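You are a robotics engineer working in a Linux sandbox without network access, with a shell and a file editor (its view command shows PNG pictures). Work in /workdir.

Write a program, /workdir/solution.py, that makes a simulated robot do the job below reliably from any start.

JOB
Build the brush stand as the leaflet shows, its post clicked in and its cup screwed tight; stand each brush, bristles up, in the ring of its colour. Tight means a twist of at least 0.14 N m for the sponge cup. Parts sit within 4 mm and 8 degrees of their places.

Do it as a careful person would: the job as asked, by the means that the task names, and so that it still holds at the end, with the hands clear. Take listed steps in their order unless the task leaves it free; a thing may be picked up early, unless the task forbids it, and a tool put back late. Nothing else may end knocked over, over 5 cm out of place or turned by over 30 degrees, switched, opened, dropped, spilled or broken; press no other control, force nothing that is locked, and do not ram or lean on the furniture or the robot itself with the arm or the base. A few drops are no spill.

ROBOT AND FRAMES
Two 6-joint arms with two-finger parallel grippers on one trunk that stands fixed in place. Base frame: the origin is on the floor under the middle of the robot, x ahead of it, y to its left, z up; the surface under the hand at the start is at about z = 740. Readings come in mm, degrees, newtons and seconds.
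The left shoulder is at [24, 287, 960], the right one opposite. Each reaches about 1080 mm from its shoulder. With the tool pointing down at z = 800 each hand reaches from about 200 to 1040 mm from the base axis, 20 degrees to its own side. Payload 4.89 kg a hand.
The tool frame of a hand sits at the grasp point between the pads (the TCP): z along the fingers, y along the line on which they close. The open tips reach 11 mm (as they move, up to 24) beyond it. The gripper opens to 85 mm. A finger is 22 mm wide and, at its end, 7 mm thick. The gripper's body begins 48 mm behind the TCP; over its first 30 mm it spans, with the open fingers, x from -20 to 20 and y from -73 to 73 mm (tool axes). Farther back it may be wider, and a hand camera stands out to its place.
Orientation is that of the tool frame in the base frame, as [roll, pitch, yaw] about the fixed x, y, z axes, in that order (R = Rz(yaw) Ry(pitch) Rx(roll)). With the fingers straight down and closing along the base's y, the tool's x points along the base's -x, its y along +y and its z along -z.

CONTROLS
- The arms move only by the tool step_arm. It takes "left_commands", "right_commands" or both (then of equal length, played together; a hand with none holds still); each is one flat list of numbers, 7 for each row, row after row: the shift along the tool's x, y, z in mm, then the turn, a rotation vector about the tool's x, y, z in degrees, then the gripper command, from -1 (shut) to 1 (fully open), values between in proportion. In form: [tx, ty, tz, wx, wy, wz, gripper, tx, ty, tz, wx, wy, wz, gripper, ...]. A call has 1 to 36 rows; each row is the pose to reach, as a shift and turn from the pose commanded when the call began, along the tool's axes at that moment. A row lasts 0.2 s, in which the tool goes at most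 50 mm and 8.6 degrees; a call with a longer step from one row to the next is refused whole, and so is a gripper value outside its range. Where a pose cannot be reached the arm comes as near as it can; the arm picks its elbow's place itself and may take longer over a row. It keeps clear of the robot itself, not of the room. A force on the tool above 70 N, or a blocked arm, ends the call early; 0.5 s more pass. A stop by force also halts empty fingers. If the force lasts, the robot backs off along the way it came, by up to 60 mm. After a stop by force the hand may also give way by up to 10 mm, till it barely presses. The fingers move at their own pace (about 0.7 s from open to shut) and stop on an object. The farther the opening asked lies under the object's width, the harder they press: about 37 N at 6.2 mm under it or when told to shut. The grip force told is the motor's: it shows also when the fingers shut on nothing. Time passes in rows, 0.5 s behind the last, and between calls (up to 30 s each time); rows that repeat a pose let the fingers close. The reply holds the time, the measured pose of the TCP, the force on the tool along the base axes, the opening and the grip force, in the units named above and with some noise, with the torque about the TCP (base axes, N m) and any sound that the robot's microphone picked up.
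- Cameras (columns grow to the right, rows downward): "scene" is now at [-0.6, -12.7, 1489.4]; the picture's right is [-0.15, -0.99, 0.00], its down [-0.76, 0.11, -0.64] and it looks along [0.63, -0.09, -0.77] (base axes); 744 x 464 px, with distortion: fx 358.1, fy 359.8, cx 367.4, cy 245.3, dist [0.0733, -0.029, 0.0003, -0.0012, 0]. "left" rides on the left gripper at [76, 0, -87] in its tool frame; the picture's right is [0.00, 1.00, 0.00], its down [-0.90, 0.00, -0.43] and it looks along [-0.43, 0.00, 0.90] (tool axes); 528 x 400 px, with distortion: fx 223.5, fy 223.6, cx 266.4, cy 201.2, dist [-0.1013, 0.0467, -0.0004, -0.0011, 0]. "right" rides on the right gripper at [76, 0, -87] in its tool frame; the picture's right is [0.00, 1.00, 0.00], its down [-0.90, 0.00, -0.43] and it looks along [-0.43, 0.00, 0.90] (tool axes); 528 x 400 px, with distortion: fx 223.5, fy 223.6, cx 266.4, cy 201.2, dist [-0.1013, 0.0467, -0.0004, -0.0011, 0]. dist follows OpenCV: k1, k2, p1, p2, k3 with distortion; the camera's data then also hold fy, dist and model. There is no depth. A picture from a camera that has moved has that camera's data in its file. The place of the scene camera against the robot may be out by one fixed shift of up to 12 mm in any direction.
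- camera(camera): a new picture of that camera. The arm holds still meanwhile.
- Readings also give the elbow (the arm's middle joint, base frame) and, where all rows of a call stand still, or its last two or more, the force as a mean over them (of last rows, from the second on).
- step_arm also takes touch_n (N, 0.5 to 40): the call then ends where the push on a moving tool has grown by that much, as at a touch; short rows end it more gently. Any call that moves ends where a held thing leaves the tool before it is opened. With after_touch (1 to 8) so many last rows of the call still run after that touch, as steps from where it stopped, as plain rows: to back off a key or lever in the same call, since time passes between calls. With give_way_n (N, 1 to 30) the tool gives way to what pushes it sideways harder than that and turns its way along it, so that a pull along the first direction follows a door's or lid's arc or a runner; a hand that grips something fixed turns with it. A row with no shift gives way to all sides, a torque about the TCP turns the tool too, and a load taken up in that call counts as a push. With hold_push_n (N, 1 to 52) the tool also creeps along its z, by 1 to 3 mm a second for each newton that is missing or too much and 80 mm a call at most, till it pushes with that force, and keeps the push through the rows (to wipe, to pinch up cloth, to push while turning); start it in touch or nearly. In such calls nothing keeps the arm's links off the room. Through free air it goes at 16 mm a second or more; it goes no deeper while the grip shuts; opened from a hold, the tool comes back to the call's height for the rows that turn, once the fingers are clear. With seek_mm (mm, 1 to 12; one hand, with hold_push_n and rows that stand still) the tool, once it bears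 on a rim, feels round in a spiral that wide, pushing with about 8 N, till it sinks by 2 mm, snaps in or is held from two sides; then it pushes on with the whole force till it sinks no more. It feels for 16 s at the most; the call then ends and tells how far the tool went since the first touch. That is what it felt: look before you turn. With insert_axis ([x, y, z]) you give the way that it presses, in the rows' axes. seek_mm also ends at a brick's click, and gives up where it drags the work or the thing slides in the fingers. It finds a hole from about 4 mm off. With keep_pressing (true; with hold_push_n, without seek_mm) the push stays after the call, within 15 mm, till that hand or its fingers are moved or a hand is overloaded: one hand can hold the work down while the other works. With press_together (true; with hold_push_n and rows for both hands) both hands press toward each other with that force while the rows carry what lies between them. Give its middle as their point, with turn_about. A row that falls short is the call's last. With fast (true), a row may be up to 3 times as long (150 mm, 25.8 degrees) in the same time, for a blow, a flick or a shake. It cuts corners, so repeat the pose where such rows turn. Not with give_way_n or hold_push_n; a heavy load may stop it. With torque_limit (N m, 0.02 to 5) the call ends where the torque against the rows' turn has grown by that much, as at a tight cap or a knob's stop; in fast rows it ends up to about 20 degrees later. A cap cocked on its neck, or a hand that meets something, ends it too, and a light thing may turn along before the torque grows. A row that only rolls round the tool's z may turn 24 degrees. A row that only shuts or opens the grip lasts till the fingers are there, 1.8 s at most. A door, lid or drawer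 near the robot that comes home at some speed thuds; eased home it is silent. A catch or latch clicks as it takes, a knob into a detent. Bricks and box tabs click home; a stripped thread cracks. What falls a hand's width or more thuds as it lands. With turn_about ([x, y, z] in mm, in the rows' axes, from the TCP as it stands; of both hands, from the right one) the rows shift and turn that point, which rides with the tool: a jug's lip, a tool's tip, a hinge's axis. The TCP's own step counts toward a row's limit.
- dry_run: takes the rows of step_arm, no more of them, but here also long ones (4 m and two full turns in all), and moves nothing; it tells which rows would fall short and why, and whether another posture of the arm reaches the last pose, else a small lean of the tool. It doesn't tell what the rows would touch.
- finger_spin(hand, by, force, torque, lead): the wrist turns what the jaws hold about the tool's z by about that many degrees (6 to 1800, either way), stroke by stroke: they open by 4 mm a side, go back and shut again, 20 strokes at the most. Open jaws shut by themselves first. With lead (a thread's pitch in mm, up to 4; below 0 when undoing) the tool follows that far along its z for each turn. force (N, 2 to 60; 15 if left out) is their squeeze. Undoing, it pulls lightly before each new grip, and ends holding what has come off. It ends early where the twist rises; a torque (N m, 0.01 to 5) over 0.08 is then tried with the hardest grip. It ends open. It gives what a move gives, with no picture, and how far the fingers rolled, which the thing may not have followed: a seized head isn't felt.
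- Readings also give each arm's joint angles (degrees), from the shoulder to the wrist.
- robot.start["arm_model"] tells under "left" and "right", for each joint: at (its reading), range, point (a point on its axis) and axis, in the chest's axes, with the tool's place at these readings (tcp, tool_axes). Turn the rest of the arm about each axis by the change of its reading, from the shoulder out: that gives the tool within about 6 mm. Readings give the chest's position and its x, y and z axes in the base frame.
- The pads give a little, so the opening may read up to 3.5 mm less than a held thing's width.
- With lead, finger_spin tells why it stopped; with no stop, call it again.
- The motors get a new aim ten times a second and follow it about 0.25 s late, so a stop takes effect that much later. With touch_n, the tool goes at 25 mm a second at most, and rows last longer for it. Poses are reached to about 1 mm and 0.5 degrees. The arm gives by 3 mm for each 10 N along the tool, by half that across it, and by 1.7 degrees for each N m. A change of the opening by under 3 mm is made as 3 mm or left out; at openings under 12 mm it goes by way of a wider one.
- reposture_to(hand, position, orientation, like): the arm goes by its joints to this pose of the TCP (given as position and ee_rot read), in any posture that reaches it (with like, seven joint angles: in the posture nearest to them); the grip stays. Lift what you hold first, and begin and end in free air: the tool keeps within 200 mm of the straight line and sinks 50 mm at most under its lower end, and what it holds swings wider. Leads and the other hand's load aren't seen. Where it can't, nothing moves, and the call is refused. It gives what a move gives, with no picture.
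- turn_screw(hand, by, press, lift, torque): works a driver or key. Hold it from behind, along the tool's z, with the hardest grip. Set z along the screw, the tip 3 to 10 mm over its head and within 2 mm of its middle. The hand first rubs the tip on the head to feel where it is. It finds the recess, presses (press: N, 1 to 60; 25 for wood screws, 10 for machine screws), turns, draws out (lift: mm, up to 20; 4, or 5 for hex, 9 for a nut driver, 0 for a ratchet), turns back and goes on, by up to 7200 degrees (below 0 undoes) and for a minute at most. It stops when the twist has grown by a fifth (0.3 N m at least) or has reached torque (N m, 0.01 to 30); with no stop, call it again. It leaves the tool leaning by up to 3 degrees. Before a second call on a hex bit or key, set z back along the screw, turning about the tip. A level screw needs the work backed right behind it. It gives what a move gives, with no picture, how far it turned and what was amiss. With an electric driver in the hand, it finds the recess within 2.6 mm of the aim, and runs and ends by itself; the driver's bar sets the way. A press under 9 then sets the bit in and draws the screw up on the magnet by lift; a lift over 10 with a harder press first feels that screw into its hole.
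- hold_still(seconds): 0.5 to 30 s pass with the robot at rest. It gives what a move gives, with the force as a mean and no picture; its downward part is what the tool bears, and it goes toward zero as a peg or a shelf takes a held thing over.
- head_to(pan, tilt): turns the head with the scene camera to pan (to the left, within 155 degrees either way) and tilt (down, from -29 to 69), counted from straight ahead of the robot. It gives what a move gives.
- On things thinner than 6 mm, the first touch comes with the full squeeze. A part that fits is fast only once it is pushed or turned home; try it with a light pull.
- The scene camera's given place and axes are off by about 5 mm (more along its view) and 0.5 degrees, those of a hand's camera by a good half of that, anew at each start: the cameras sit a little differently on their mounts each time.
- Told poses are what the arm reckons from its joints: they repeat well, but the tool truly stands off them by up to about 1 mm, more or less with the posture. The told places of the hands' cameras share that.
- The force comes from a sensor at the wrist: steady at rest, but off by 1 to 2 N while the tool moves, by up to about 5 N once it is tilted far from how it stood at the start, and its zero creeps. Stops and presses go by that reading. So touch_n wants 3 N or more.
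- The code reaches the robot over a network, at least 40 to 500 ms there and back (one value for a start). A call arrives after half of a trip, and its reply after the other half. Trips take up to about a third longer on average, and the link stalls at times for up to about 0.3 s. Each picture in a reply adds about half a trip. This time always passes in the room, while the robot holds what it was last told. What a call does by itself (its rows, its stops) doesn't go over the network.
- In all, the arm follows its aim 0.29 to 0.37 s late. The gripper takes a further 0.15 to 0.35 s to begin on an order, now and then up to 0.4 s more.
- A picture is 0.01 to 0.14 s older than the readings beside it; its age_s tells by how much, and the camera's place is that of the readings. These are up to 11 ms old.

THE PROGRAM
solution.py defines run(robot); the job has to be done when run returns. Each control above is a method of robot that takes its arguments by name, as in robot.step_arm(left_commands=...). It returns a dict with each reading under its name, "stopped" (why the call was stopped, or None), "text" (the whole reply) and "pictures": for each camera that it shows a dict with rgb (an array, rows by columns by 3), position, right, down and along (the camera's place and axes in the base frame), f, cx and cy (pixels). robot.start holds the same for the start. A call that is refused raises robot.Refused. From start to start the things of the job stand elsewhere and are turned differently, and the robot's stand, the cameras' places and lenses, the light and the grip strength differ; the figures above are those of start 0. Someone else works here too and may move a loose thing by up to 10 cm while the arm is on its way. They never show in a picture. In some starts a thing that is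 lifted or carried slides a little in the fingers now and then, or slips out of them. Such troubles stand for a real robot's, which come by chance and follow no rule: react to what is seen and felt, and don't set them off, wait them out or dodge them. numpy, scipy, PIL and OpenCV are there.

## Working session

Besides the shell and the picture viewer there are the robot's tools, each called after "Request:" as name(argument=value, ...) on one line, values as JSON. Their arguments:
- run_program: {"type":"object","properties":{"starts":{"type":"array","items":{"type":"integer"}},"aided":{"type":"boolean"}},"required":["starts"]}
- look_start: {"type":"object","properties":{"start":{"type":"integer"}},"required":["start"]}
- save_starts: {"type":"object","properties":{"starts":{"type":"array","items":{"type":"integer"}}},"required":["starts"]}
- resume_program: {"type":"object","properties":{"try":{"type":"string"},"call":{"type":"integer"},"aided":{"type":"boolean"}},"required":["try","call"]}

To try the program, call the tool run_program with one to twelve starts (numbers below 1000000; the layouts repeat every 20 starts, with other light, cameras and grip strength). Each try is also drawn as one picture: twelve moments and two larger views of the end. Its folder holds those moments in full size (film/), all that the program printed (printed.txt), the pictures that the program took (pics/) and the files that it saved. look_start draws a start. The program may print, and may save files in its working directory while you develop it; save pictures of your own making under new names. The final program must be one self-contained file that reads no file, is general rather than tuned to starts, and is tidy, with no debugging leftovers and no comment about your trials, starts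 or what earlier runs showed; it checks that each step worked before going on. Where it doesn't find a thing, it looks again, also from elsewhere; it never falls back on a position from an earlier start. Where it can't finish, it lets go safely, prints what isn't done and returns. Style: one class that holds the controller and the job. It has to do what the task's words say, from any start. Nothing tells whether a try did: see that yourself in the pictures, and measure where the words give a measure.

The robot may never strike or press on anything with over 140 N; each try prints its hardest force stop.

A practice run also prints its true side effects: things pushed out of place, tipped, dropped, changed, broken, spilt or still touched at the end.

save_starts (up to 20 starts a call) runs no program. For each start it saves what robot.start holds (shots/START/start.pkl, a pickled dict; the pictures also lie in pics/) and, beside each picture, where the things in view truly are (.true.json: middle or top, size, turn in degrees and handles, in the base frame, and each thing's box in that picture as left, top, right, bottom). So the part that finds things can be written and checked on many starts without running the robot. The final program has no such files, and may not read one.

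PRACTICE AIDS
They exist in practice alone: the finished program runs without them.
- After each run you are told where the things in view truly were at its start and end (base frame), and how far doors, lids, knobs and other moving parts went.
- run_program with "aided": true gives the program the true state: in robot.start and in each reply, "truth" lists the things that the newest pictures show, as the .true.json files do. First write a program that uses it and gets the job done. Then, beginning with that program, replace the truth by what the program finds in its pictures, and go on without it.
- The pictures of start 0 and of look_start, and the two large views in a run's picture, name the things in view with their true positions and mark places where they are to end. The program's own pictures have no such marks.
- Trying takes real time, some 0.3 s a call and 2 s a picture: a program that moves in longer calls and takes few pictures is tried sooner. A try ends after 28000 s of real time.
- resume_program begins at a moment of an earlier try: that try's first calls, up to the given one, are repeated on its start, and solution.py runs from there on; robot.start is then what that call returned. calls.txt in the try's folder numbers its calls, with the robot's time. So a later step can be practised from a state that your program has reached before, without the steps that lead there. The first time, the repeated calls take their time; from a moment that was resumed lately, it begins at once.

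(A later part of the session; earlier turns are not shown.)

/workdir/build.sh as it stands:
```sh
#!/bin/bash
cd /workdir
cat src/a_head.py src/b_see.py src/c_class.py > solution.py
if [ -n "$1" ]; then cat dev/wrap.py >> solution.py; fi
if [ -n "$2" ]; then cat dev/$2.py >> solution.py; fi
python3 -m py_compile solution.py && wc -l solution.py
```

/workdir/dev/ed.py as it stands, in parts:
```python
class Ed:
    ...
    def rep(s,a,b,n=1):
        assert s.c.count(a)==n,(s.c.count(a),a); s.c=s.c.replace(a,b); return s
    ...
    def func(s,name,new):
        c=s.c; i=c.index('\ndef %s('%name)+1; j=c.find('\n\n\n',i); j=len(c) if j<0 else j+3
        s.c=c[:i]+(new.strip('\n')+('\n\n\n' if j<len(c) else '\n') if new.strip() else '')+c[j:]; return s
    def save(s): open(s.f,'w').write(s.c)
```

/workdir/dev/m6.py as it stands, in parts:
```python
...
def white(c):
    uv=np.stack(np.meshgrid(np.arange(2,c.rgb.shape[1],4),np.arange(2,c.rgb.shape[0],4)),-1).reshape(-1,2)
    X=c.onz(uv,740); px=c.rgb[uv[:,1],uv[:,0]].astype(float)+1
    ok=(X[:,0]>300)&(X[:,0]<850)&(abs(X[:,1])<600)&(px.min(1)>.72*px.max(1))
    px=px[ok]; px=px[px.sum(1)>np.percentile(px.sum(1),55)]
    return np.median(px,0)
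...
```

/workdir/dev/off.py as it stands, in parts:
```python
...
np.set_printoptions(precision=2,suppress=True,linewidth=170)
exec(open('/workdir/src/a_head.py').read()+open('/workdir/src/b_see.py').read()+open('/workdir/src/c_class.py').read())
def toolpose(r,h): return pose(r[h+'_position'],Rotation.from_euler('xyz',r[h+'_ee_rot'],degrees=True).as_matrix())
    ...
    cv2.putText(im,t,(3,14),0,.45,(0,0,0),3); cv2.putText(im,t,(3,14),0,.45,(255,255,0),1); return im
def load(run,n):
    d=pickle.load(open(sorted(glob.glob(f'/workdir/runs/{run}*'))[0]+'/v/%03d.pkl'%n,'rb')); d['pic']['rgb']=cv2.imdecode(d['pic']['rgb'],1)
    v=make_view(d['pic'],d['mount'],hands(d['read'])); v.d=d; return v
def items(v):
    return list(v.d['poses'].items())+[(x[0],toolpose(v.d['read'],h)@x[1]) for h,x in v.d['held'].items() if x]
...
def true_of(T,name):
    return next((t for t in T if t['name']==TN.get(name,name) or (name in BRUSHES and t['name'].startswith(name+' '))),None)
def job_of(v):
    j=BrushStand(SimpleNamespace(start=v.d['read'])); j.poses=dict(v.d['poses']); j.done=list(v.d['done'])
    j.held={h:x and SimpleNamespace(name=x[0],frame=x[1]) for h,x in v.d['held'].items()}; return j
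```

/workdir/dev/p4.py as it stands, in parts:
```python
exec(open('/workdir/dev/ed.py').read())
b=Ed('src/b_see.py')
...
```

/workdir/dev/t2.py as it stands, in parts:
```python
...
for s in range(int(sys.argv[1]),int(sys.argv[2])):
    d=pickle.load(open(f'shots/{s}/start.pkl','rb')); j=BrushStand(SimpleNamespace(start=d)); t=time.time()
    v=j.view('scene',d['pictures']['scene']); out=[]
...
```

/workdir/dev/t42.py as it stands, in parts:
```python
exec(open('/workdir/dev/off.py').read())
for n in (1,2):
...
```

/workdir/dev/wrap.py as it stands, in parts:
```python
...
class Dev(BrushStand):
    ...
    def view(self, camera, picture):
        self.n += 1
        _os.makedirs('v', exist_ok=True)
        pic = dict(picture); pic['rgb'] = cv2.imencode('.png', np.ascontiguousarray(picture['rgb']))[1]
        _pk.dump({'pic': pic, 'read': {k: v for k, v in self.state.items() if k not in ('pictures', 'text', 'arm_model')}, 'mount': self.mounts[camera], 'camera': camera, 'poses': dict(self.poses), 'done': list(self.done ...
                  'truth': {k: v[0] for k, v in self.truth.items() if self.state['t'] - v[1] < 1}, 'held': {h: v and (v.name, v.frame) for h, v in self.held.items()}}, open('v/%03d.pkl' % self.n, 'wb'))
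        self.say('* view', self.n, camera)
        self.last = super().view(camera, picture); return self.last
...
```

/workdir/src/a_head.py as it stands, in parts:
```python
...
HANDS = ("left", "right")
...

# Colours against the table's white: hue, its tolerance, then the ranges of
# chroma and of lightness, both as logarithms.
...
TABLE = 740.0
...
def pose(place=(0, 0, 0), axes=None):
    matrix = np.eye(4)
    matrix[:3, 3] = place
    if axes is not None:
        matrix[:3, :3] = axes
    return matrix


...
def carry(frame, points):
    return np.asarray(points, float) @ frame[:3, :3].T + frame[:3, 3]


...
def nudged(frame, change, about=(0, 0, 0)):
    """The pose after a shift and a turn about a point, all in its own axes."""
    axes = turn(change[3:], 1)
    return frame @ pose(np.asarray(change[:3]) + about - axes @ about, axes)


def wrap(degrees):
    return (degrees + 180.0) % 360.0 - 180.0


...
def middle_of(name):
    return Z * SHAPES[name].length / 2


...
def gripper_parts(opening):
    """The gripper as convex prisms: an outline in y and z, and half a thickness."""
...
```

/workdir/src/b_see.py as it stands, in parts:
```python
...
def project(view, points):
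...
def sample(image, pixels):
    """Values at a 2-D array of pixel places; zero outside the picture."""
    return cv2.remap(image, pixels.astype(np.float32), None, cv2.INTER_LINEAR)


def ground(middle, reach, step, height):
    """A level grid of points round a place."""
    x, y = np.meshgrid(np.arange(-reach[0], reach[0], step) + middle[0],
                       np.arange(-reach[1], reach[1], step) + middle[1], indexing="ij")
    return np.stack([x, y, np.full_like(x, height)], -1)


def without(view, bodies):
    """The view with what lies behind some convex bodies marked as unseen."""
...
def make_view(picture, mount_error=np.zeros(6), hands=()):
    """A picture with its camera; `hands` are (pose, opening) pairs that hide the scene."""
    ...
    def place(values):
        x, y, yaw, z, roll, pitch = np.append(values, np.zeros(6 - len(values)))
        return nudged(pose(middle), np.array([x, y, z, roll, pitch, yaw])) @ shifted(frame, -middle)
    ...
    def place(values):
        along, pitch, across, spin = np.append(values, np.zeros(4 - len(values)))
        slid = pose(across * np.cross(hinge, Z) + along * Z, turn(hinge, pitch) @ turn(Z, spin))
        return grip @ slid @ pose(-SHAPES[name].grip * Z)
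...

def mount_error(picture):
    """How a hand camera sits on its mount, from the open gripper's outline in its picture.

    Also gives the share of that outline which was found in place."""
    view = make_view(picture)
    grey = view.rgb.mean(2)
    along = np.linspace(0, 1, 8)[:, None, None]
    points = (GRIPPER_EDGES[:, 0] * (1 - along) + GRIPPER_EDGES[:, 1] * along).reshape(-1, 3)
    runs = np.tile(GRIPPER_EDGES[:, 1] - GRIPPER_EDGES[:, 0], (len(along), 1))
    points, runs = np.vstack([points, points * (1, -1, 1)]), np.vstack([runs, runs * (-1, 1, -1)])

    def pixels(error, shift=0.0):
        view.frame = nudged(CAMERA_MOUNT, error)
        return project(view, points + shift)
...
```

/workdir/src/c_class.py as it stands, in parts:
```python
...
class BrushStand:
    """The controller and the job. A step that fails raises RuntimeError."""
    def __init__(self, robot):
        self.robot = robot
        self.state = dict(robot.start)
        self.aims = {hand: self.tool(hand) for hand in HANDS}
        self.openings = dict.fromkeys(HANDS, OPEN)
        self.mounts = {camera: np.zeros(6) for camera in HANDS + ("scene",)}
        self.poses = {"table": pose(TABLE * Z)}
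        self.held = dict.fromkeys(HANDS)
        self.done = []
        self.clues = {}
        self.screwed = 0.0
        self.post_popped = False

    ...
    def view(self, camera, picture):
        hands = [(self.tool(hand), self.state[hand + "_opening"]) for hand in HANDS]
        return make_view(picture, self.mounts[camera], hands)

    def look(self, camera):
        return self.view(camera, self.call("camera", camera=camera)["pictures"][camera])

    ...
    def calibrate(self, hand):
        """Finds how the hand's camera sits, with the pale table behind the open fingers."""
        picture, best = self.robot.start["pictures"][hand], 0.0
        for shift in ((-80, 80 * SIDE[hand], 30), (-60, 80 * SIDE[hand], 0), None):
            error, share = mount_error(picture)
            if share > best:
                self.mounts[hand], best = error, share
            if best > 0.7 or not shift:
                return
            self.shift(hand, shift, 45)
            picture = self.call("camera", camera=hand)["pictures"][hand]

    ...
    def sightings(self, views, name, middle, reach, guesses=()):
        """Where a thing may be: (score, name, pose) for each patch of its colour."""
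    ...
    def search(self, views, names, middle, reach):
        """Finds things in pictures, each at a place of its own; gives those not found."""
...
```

```bash
cd /workdir && cat > dev/t43.py <<'EOF'
exec(open('/workdir/dev/off.py').read())
import os
S=sorted(int(s) for s in os.listdir('shots'))
rows=[]
for s in S:
    st=pickle.load(open(f'shots/{s}/start.pkl','rb'))
    for cam in ('scene','left','right'):
        v=make_view(st['pictures'][cam])
        t=sample(v.rgb,project(v,ground((560,0),(260,650),8.0,TABLE))).reshape(-1,3); t=t[t.min(1)>20]
        top=t[t.min(1)>=np.percentile(t.min(1),75)]
        m=np.median(top,0); L=np.log(m+4); W=np.log(v.white+4)
        rows.append((s,('scene','left','right').index(cam),*m,m.min()/m.max(),L[0]-L[1],L[1]-L[2],(L-W)[0]-(L-W)[1],(L-W)[1]-(L-W)[2],(L-W).mean(),(v.rgb.max(2)>252).mean(),len(t)))
R=np.array(rows); np.save('/tmp/R.npy',R)
np.set_printoptions(precision=3)
for c in range(3):
    r=R[R[:,1]==c]; print(c); print(np.percentile(r[:,2:],[0,2,10,50,90,98,100],axis=0))
print(R[np.argsort(R[:,5])[:12]])
print(R[np.argsort(-np.hypot(R[:,8],R[:,9]))[:10]])
EOF
python3 dev/t43.py
```

```text
0
[[  150.42    139.308   124.863     0.702    -0.029    -0.005    -0.017    -0.051    -0.004     0.     9832.   ]
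 [  170.202   160.393   142.344     0.782    -0.02      0.002    -0.006    -0.008    -0.002     0.    10474.76 ]
 [  183.475   172.473   159.261     0.835     0.009     0.02     -0.003    -0.005    -0.        0.    10587.   ]
 [  204.189   197.683   185.696     0.898     0.043     0.064    -0.001    -0.002     0.014     0.    10595.   ]
 [  229.189   219.797   208.475     0.962     0.077     0.103     0.        0.        0.028     0.009 10595.   ]
 [  244.728   236.319   224.389     0.987     0.112     0.133     0.001     0.002     0.036     0.039 10595.   ]
 [  254.852   254.691   244.692     0.993     0.164     0.18      0.144     0.003     0.199     0.199 10595.   ]]
1
[[ 139.762  134.142  124.915    0.796   -0.051   -0.012   -0.014   -0.011   -0.032    0.    3706.   ]
 [ 157.362  149.083  136.54     0.809   -0.034    0.001   -0.009   -0.011   -0.01     0.    4308.32 ]
 [ 175.356  166.986  152.744    0.835    0.005    0.024   -0.006   -0.007   -0.       0.    4891.2  ]
 [ 201.422  195.058  182.341    0.9      0.041    0.061   -0.001   -0.002    0.017    0.    6797.5  ]
 [ 227.701  218.182  209.432    0.958    0.075    0.11     0.001    0.001    0.036    0.006 8116.5  ]
 [ 247.9    233.244  225.407    0.973    0.091    0.123    0.006    0.004    0.054    0.108 9446.86 ]
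 [ 254.589  253.709  236.443    0.997    0.123    0.129    0.014    0.008    0.067    0.354 9475.   ]]
2
[[  71.623   69.69    69.035    0.791   -0.045   -0.057   -0.011   -0.014   -0.045    0.    3390.   ]
 [ 158.139  148.241  138.604    0.809   -0.012   -0.009   -0.006   -0.008    0.002    0.    3503.62 ]
 [ 176.869  169.127  154.452    0.841    0.011    0.015   -0.004   -0.005    0.007    0.    3901.2  ]
 [ 202.837  193.977  185.54     0.908    0.04     0.056   -0.001   -0.002    0.014    0.    5386.   ]
 [ 232.706  227.52   218.88     0.962    0.076    0.098    0.       0.       0.024    0.001 6952.3  ]
 [ 250.325  236.913  224.151    0.981    0.1      0.125    0.001    0.001    0.033    0.123 7796.1  ]
 [ 254.474  253.775  238.191    0.99     0.121    0.143    0.005    0.008    0.046    0.283 8046.   ]]
[[  246.        0.      177.786   150.287   124.863     0.702     0.164     0.18      0.144    -0.051     0.199     0.    10524.   ]
 [   45.        0.      211.391   184.391   161.526     0.764     0.134     0.129    -0.       -0.        0.005     0.    10593.   ]
 [   42.        0.      195.269   170.397   152.423     0.781     0.133     0.109    -0.002    -0.001     0.014     0.    10595.   ]
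 [  389.        0.      180.468   160.762   141.046     0.782     0.113     0.127    -0.003     0.002     0.015     0.    10594.   ]
 [  381.        0.      212.672   190.588   166.767     0.784     0.108     0.131    -0.        0.002    -0.003     0.    10590.   ]
 [  319.        2.      175.206   157.725   138.601     0.791     0.103     0.126     0.002     0.001     0.013     0.     5463.   ]
 [  359.        1.      191.329   170.995   152.31      0.796     0.11      0.113    -0.001    -0.004     0.013     0.002  6686.   ]
 [  316.        1.      226.765   199.962   182.113     0.803     0.123     0.092    -0.       -0.001     0.003     0.     7493.   ]
 [  376.        2.      182.433   169.675   146.575     0.803     0.071     0.143    -0.004    -0.004     0.016     0.     6434.   ]
 [   26.        2.      200.99    185.85    162.195     0.807     0.077     0.133    -0.004    -0.002     0.012     0.     6042.   ]
 [   34.        1.      223.233   205.151   180.412     0.808     0.083     0.126    -0.009    -0.002     0.033     0.001  5831.   ]
 [  372.        1.      194.944   176.819   157.641     0.809     0.096     0.112    -0.003    -0.003     0.017     0.     8221.   ]]
[[  246.        0.      177.786   150.287   124.863     0.702     0.164     0.18      0.144    -0.051     0.199     0.    10524.   ]
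 [   14.        2.      254.474   253.775   238.191     0.936     0.003     0.062    -0.011    -0.014     0.014     0.283  7751.   ]
 [   57.        1.      223.913   218.16    199.153     0.889     0.026     0.089    -0.014    -0.01      0.055     0.019  5170.   ]
 [   57.        0.      254.675   247.815   232.138     0.912     0.027     0.064    -0.017    -0.004     0.014     0.151 10595.   ]
 [  357.        1.      141.009   136.742   124.915     0.886     0.03      0.088     0.014     0.006     0.043     0.     4892.   ]
 [  303.        2.      201.65    196.62    184.62      0.916     0.025     0.062    -0.011     0.008     0.028     0.     3597.   ]
 [  310.        2.      244.304   229.842   213.708     0.875     0.06      0.071    -0.008    -0.011     0.046     0.124  6244.   ]
 [  302.        1.      229.666   214.18    192.971     0.84      0.069     0.102    -0.007    -0.011     0.032     0.014  4563.   ]
 [  398.        1.      189.898   187.337   182.989     0.964     0.013     0.023     0.006    -0.011     0.033     0.     8028.   ]
 [  382.        1.      199.097   189.137   168.166     0.845     0.05      0.115    -0.009    -0.008     0.027     0.     4469.   ]]
```

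```bash
cd /workdir && python3 - <<'EOF'
import numpy as np,cv2,pickle
np.set_printoptions(precision=2,suppress=True,linewidth=170)
R=np.load('/tmp/R.npy')
print(R[np.argsort(R[:,3])[:8]][:,:6]); print(R[np.argsort(-R[:,11])[:10]][:,[0,1,2,3,4,11]]); print(R[np.argsort(R[:,6]+R[:,7])[:4]][:,:8])
sel=list(R[R[:,1]>0][np.argsort(R[R[:,1]>0][:,3])[:3]])+list(R[R[:,1]>0][np.argsort(-R[R[:,1]>0][:,11])[:3]])
ims=[]
for r in sel:
    st=pickle.load(open(f'shots/{int(r[0])}/start.pkl','rb')); im=st['pictures'][('scene','left','right')[int(r[1])]]['rgb'][::-1,::-1].copy()
    cv2.putText(im,f'{int(r[0])} {int(r[1])}',(5,20),0,.6,(255,255,0),2); ims.append(im)
cv2.imwrite('pics/a.png',np.vstack([np.hstack(ims[:3]),np.hstack(ims[3:])])[...,::-1])
EOF
```

```text
[[352.     2.    71.62  69.69  69.03   0.96]
 [393.     2.   120.86 116.11 112.82   0.93]
 [392.     1.   139.76 134.14 128.2    0.92]
 [357.     1.   141.01 136.74 124.92   0.89]
 [346.     0.   150.42 139.31 129.56   0.86]
 [ 45.     1.   159.45 146.52 130.29   0.82]
 [336.     0.   151.82 147.84 136.58   0.9 ]
 [346.     2.   158.57 148.02 138.62   0.87]]
[[ 53.     1.   254.59 253.71 225.94   0.35]
 [ 14.     2.   254.47 253.78 238.19   0.28]
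 [ 46.     0.   254.85 254.69 244.69   0.2 ]
 [331.     1.   254.47 251.89 236.44   0.17]
 [ 57.     0.   254.67 247.81 232.14   0.15]
 [385.     2.   251.55 234.56 220.07   0.14]
 [341.     1.   253.55 242.13 231.54   0.13]
 [324.     2.   254.24 237.4  214.32   0.13]
 [310.     2.   244.3  229.84 213.71   0.12]
 [ 28.     1.   248.95 229.59 209.39   0.12]]
[[358.     2.   201.38 210.91 215.28   0.94  -0.05  -0.02]
 [ 54.     1.   180.84 190.45 191.34   0.95  -0.05  -0.  ]
 [ 17.     1.   193.95 200.2  202.6    0.96  -0.03  -0.01]
 [383.     1.   198.13 208.13 206.25   0.95  -0.05   0.01]]
```

View /workdir/pics/a.png

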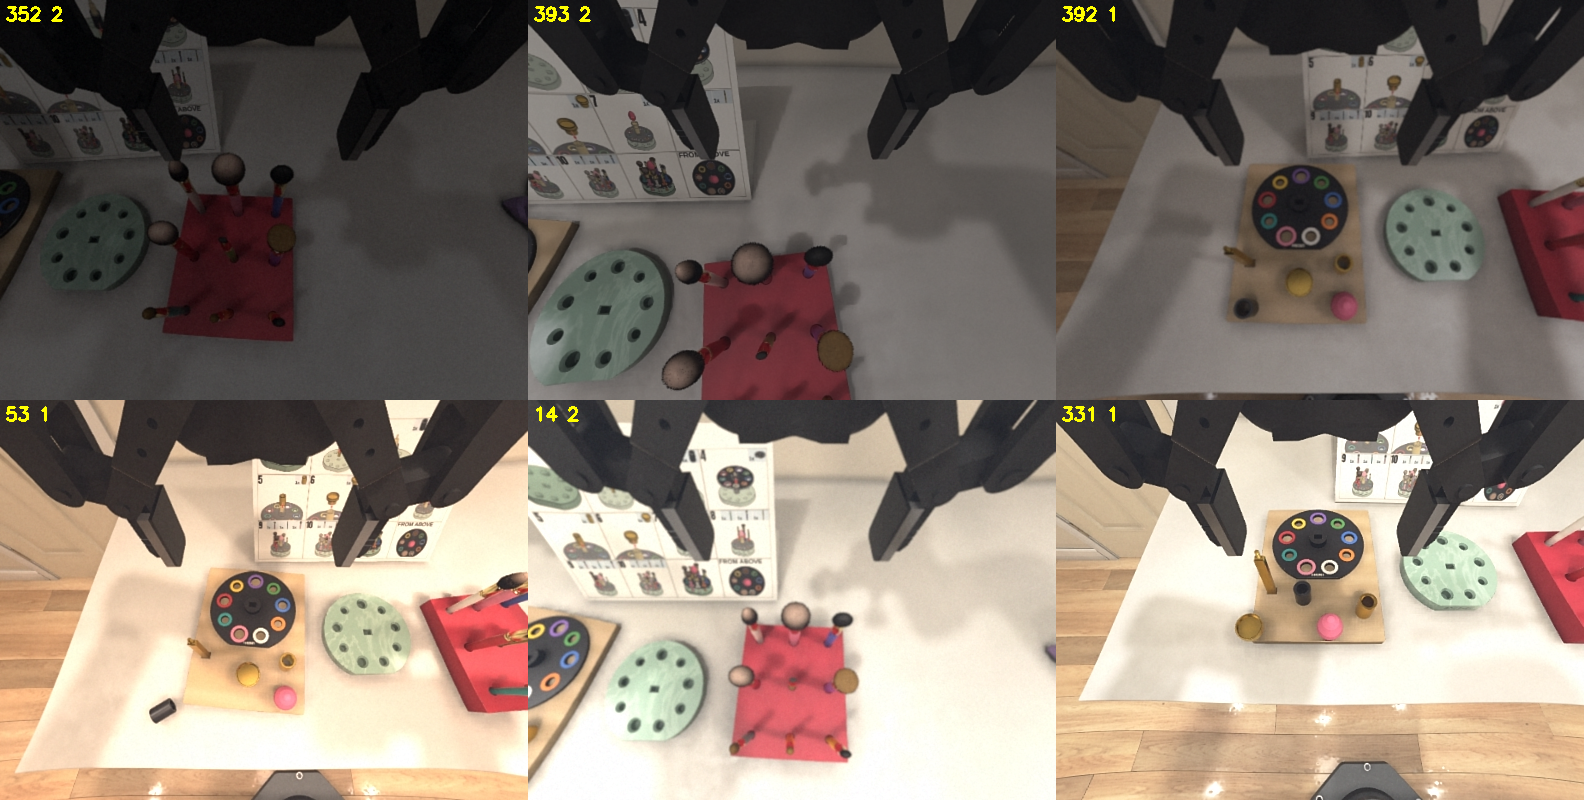

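```bash
cd /workdir && cat > dev/t44.py <<'EOF'
exec(open('/workdir/dev/off.py').read())
import os
np.set_printoptions(precision=2)
for s in (240,243,245,249):
    r=f'029_start{s}'; out={'left':[],'right':[]}
    for n in range(2,len(glob.glob(f'runs/{r}/v/*'))+1):
        v=load(r,n); t=sample(v.rgb,project(v,ground((560,0),(260,650),8.0,TABLE))).reshape(-1,3)
        k=((t.min(1)>0.74*t.max(1))&(t.min(1)>70)).sum(); L=np.log(v.white)
        out[v.d['camera']].append((k,v.white.mean(),L[0]-L[1],L[1]-L[2]))
    for c,o in out.items(): print(s,c,len(o),np.percentile(o,[0,5,50,95,100],axis=0).T.round(2).tolist())
EOF
python3 dev/t44.py
```

```text
240 left 59 [[572.0, 871.3, 2414.0, 3974.4, 4876.0], [148.56, 153.72, 168.39, 179.02, 187.09], [0.07, 0.07, 0.08, 0.08, 0.08], [0.08, 0.09, 0.09, 0.1, 0.11]]
240 right 55 [[700.0, 1032.9, 2438.0, 4929.0, 5249.0], [149.51, 155.83, 168.89, 186.74, 196.05], [0.08, 0.08, 0.09, 0.1, 0.1], [0.08, 0.08, 0.08, 0.09, 0.1]]
243 left 57 [[616.0, 707.6, 2211.0, 4272.6, 4911.0], [135.43, 149.05, 171.78, 198.11, 224.77], [-0.02, -0.02, -0.01, 0.06, 0.08], [-0.0, -0.0, 0.01, 0.02, 0.11]]
243 right 53 [[304.0, 412.8, 1937.0, 3836.0, 4253.0], [150.86, 161.1, 175.23, 197.78, 207.65], [0.09, 0.09, 0.09, 0.1, 0.12], [0.03, 0.03, 0.04, 0.05, 0.05]]
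245 left 57 [[615.0, 724.0, 2884.0, 4567.4, 5286.0], [164.14, 167.06, 184.24, 194.93, 201.87], [0.01, 0.01, 0.02, 0.02, 0.03], [0.05, 0.06, 0.07, 0.08, 0.08]]
245 right 53 [[1333.0, 1521.0, 2795.0, 5591.4, 6680.0], [185.78, 193.34, 210.0, 222.72, 232.27], [0.05, 0.05, 0.06, 0.06, 0.06], [0.06, 0.06, 0.07, 0.08, 0.08]]
249 left 63 [[500.0, 790.9, 2482.0, 4379.5, 5547.0], [162.57, 173.91, 186.3, 198.66, 207.36], [0.06, 0.06, 0.06, 0.07, 0.07], [0.08, 0.08, 0.09, 0.11, 0.11]]
249 right 53 [[1515.0, 1808.6, 2918.0, 5055.6, 5909.0], [173.67, 181.82, 199.1, 212.83, 222.22], [0.05, 0.06, 0.06, 0.07, 0.07], [0.08, 0.09, 0.09, 0.1, 0.11]]
```

```bash
cd /workdir && cat > /tmp/p.py <<'EOF'
exec(open('/workdir/dev/ed.py').read())
e=Ed('src/b_see.py')
e.func('make_view','''
def camera_of(picture, mount_error=np.zeros(6)):
    left, _, right = np.linalg.svd(np.array([picture[k] for k in ("right", "down", "along")]).T)
    return SimpleNamespace(
        frame=nudged(pose(picture["position"], left @ right), mount_error),
        focal=np.array([picture["f"], picture.get("fy", picture["f"])]),
        centre=np.array([picture["cx"], picture["cy"]]), dist=picture.get("dist", np.zeros(5)))


def table_colours(camera, rgb):
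    """What a picture shows at points all over the table's top."""
    colours = sample(rgb, project(camera, ground((560, 0), (260, 650), 8.0, TABLE))).reshape(-1, 3)
    return colours[colours.min(1) > 0]


def gain_of(picture):
    """Factors that even out a camera's brightness and cast, so that the table is light grey."""
    colours = table_colours(camera_of(picture), picture["rgb"])
    colours = colours[colours.max(1) < 250]
    return GREY / np.median(colours[colours.min(1) >= np.percentile(colours.min(1), 75)], 0)


def make_view(picture, gain, mount_error=np.zeros(6), hands=()):
    """A picture with its camera; `hands` are (pose, opening) pairs that hide the scene."""
    view = camera_of(picture, mount_error)
    view.rgb = cv2.GaussianBlur(np.minimum(picture["rgb"] * gain, 255, dtype=np.float32), (0, 0), 0.6)
    view.seen, view.maps = np.ones(view.rgb.shape[:2], np.float32), {}
    table = table_colours(view, view.rgb)
    pale = table[(table.min(1) > 0.84 * table.max(1)) & (table.min(1) > 70)]
    view.white = np.full(3, GREY, np.float32)
    if len(pale) > 30:
        view.white = np.median(pale[pale.sum(1) >= np.percentile(pale.sum(1), 55)], 0)
    level = np.log((view.rgb + 4) / (view.white + 4))
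    warm, yellow = level[..., 0] - level[..., 1], level[..., 1] - level[..., 2]
    view.hue, view.chroma = np.degrees(np.arctan2(yellow, warm)), np.hypot(warm, yellow)
    view.light = level.mean(2)
    return without(view, [carry(tool, [(x, y, z) for y, z in outline for x in (-half, half)])
                          for tool, opening in hands for outline, half in gripper_parts(opening)])
''')
e.rep('''def mount_error(picture):
    """How a hand camera sits on its mount, from the open gripper's outline in its picture.

    Also gives the share of that outline which was found in place."""
    view = make_view(picture)
''','''def mount_error(view):
    """How a hand camera sits on its mount, from the open gripper's outline in its picture.

    Also gives the share of that outline which was found in place."""
''')
e.save()
e=Ed('src/a_head.py')
e.rep('''# Colours against the table's white: hue,''','''# The level to which each camera's picture of the table is brought.
GREY = 200.0
# Colours against the table's white: hue,''')
e.save()
e=Ed('src/c_class.py')
e.rep('''        self.mounts = {camera: np.zeros(6) for camera in HANDS + ("scene",)}
''','''        self.gains = {camera: gain_of(shot) for camera, shot in robot.start["pictures"].items()}
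        self.mounts = dict.fromkeys(self.gains, np.zeros(6))
''')
e.rep('''make_view(picture, self.mounts[camera], hands)''','''make_view(picture, self.gains[camera], self.mounts[camera], hands)''')
e.rep('''mount_error(picture)''','''mount_error(make_view(picture, self.gains[hand]))''')
e.save()
e=Ed('dev/wrap.py')
e.rep("""'mount': self.mounts[camera],""","""'mount': self.mounts[camera], 'gain': self.gains[camera],""")
e.save()
e=Ed('dev/off.py')
e.rep("""v=make_view(d['pic'],d['mount'],hands(d['read']))""","""v=make_view(d['pic'],d['gain'] if 'gain' in d else old_gain(run,d['camera']),d['mount'],hands(d['read']))""")
e.rep("""def load(run,n):""","""@lru_cache(None)
def old_gain(run,cam):
    for f in sorted(glob.glob(sorted(glob.glob(f'/workdir/runs/{run}*'))[0]+'/v/*.pkl')):
        d=pickle.load(open(f,'rb'))
        if d['camera']==cam: d['pic']['rgb']=cv2.imdecode(d['pic']['rgb'],1); return gain_of(d['pic'])
def load(run,n):""")
e.rep("""start=v.d['read'])""","""start={**v.d['read'],'pictures':{}})""")
e.save()
EOF
python3 /tmp/p.py; cat > dev/t45.py <<'EOF'
# calibration and overview on all saved starts
exec(open('/workdir/dev/off.py').read())
import os
S=sorted(int(s) for s in os.listdir('shots'))[int(sys.argv[1])::2]
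for s in S:
    st=pickle.load(open(f'shots/{s}/start.pkl','rb')); j=BrushStand(SimpleNamespace(start=st))
    T=sum([json.load(open(f'shots/{s}/pics/000_{c}.true.json')) for c in ('scene','left','right')],[])
    sh=[mount_error(make_view(st['pictures'][h],j.gains[h])) for h in HANDS]
    v=j.view('scene',st['pictures']['scene']); out=[]
    f=j.sightings([v],'foot',(580,0),(300,600)); j.search([v],['foot'],(580,0),(300,600))
    sc=[f[0][0] if f else 0]
    for n in ('board','block'):
        g=j.sightings([v],n,j.poses['foot'][:2,3],(230,450)) if f else []
        sc.append(g[0][0] if g else 0); t=true_of(T,n)
        out.append(np.linalg.norm(carry(g[0][2],middle_of(n))[:2]-t['centre'][:2]) if g and t else -1)
    print(s,'%.2f %.2f'%(sh[0][1],sh[1][1]),'%.2f %.2f %.2f'%tuple(sc),'%.0f %.0f'%tuple(out),np.round(j.poses['foot'][:2,3]) if f else '',flush=True)
EOF
export OMP_NUM_THREADS=1; (python3 dev/t45.py 0 > /tmp/o0.txt 2>&1 &) ; python3 dev/t45.py 1 > /tmp/o1.txt 2>&1; sleep 4; cat /tmp/o?.txt | wc -l; for k in 2 3 4 5 6; do echo col $k; cat /tmp/o?.txt | sort -k$k -n | head -4; done; for k in 7 8; do echo col $k; cat /tmp/o?.txt | sort -k$k -n -r| head -3; done
```

```text
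8
col 2
    T=sum([json.load(open(f'shots/{s}/pics/000_{c}.true.json')) for c in ('scene','left','right')],[])
    T=sum([json.load(open(f'shots/{s}/pics/000_{c}.true.json')) for c in ('scene','left','right')],[])
  File "/workdir/dev/t45.py", line 7, in <module>
  File "/workdir/dev/t45.py", line 7, in <module>
col 3
    T=sum([json.load(open(f'shots/{s}/pics/000_{c}.true.json')) for c in ('scene','left','right')],[])
    T=sum([json.load(open(f'shots/{s}/pics/000_{c}.true.json')) for c in ('scene','left','right')],[])
  File "/workdir/dev/t45.py", line 7, in <module>
  File "/workdir/dev/t45.py", line 7, in <module>
col 4
    T=sum([json.load(open(f'shots/{s}/pics/000_{c}.true.json')) for c in ('scene','left','right')],[])
    T=sum([json.load(open(f'shots/{s}/pics/000_{c}.true.json')) for c in ('scene','left','right')],[])
Traceback (most recent call last):
Traceback (most recent call last):
col 5
    T=sum([json.load(open(f'shots/{s}/pics/000_{c}.true.json')) for c in ('scene','left','right')],[])
    T=sum([json.load(open(f'shots/{s}/pics/000_{c}.true.json')) for c in ('scene','left','right')],[])
  File "/workdir/dev/t45.py", line 7, in <module>
  File "/workdir/dev/t45.py", line 7, in <module>
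col 6
    T=sum([json.load(open(f'shots/{s}/pics/000_{c}.true.json')) for c in ('scene','left','right')],[])
    T=sum([json.load(open(f'shots/{s}/pics/000_{c}.true.json')) for c in ('scene','left','right')],[])
  File "/workdir/dev/t45.py", line 7, in <module>
  File "/workdir/dev/t45.py", line 7, in <module>
col 7
TypeError: can only concatenate list (not "dict") to list
TypeError: can only concatenate list (not "dict") to list
Traceback (most recent call last):
col 8
TypeError: can only concatenate list (not "dict") to list
TypeError: can only concatenate list (not "dict") to list
Traceback (most recent call last):
```

```bash
cd /workdir && python3 -c "
import json;d=json.load(open('shots/300/pics/000_scene.true.json'));print({k:str(v)[:150] for k,v in d.items()})"; sed -i "s/true.json')) for c/true.json'))['things'] for c/" dev/t45.py
export OMP_NUM_THREADS=1; (python3 dev/t45.py 0 > /tmp/o0.txt 2>&1 &) ; python3 dev/t45.py 1 > /tmp/o1.txt 2>&1; sleep 4; cat /tmp/o?.txt | wc -l; for k in 2 3 4 5 6; do echo col $k; cat /tmp/o?.txt | sort -k$k -n | head -4| cut -c1-80; done; for k in 7 8; do echo col $k; cat /tmp/o?.txt | sort -k$k -n -r| head -3| cut -c1-80; done
```

```text
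{'time_s': '0.0', 'things': "[{'name': 'black sleeve', 'centre': [475.0, 265.0, 774.0], 'size': [27.0, 27.0, 36.0], 'yaw': -143.0, 'tilt': 0, 'foot_top_z': [756.0, 792.0], 'box': "}
160
col 2
312 0.69 0.91 0.77 0.78 0.78 -1 12 [571. -38.]
357 0.70 0.84 0.78 0.77 0.79 -1 9 [476.  57.]
383 0.71 0.79 0.76 0.78 0.78 12 -1 [680. -41.]
51 0.72 0.85 0.71 0.69 0.79 -1 11 [686. -49.]
col 3
305 0.90 0.70 0.74 0.69 0.78 -1 6 [ 523. -106.]
15 0.84 0.73 0.68 0.83 0.79 -1 17 [603. -47.]
18 0.73 0.73 0.78 0.77 0.75 -1 7 [575. -50.]
335 0.85 0.73 0.76 0.80 0.78 -1 7 [564. -50.]
col 4
4 0.91 0.92 0.63 0.77 0.76 -1 14 [680. -62.]
331 0.88 0.89 0.64 0.69 0.78 -1 16 [692. -51.]
327 0.91 0.91 0.65 0.69 0.72 6 -1 [627.  43.]
326 0.88 0.84 0.66 0.73 0.80 18 -1 [ 587. -167.]
col 5
46 0.91 0.80 0.79 0.59 0.83 -1 12 [ 580. -158.]
379 0.93 0.91 0.74 0.62 0.80 21 -1 [587. -50.]
345 0.82 0.91 0.76 0.64 0.78 9 -1 [525. -90.]
365 0.84 0.91 0.76 0.64 0.81 14 -1 [524. -84.]
col 6
27 0.88 0.76 0.70 0.75 0.72 5 -1 [631.  53.]
327 0.91 0.91 0.65 0.69 0.72 6 -1 [627.  43.]
307 0.88 0.79 0.68 0.75 0.73 -1 8 [632.  57.]
24 0.80 0.85 0.73 0.72 0.74 -1 7 [673. -47.]
col 7
339 0.84 0.84 0.75 0.80 0.79 35 -1 [545. -55.]
45 0.81 0.91 0.78 0.69 0.78 28 -1 [502. -86.]
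47 0.93 0.84 0.69 0.76 0.74 24 -1 [645.  49.]
col 8
338 0.80 0.92 0.78 0.77 0.75 -1 25 [585. -30.]
19 0.91 0.93 0.75 0.77 0.79 -1 23 [556. -42.]
368 0.91 0.90 0.76 0.75 0.78 -1 21 [684.  15.]
```

```bash
cd /workdir && ./build.sh dev
```

```text
1919 solution.py
```

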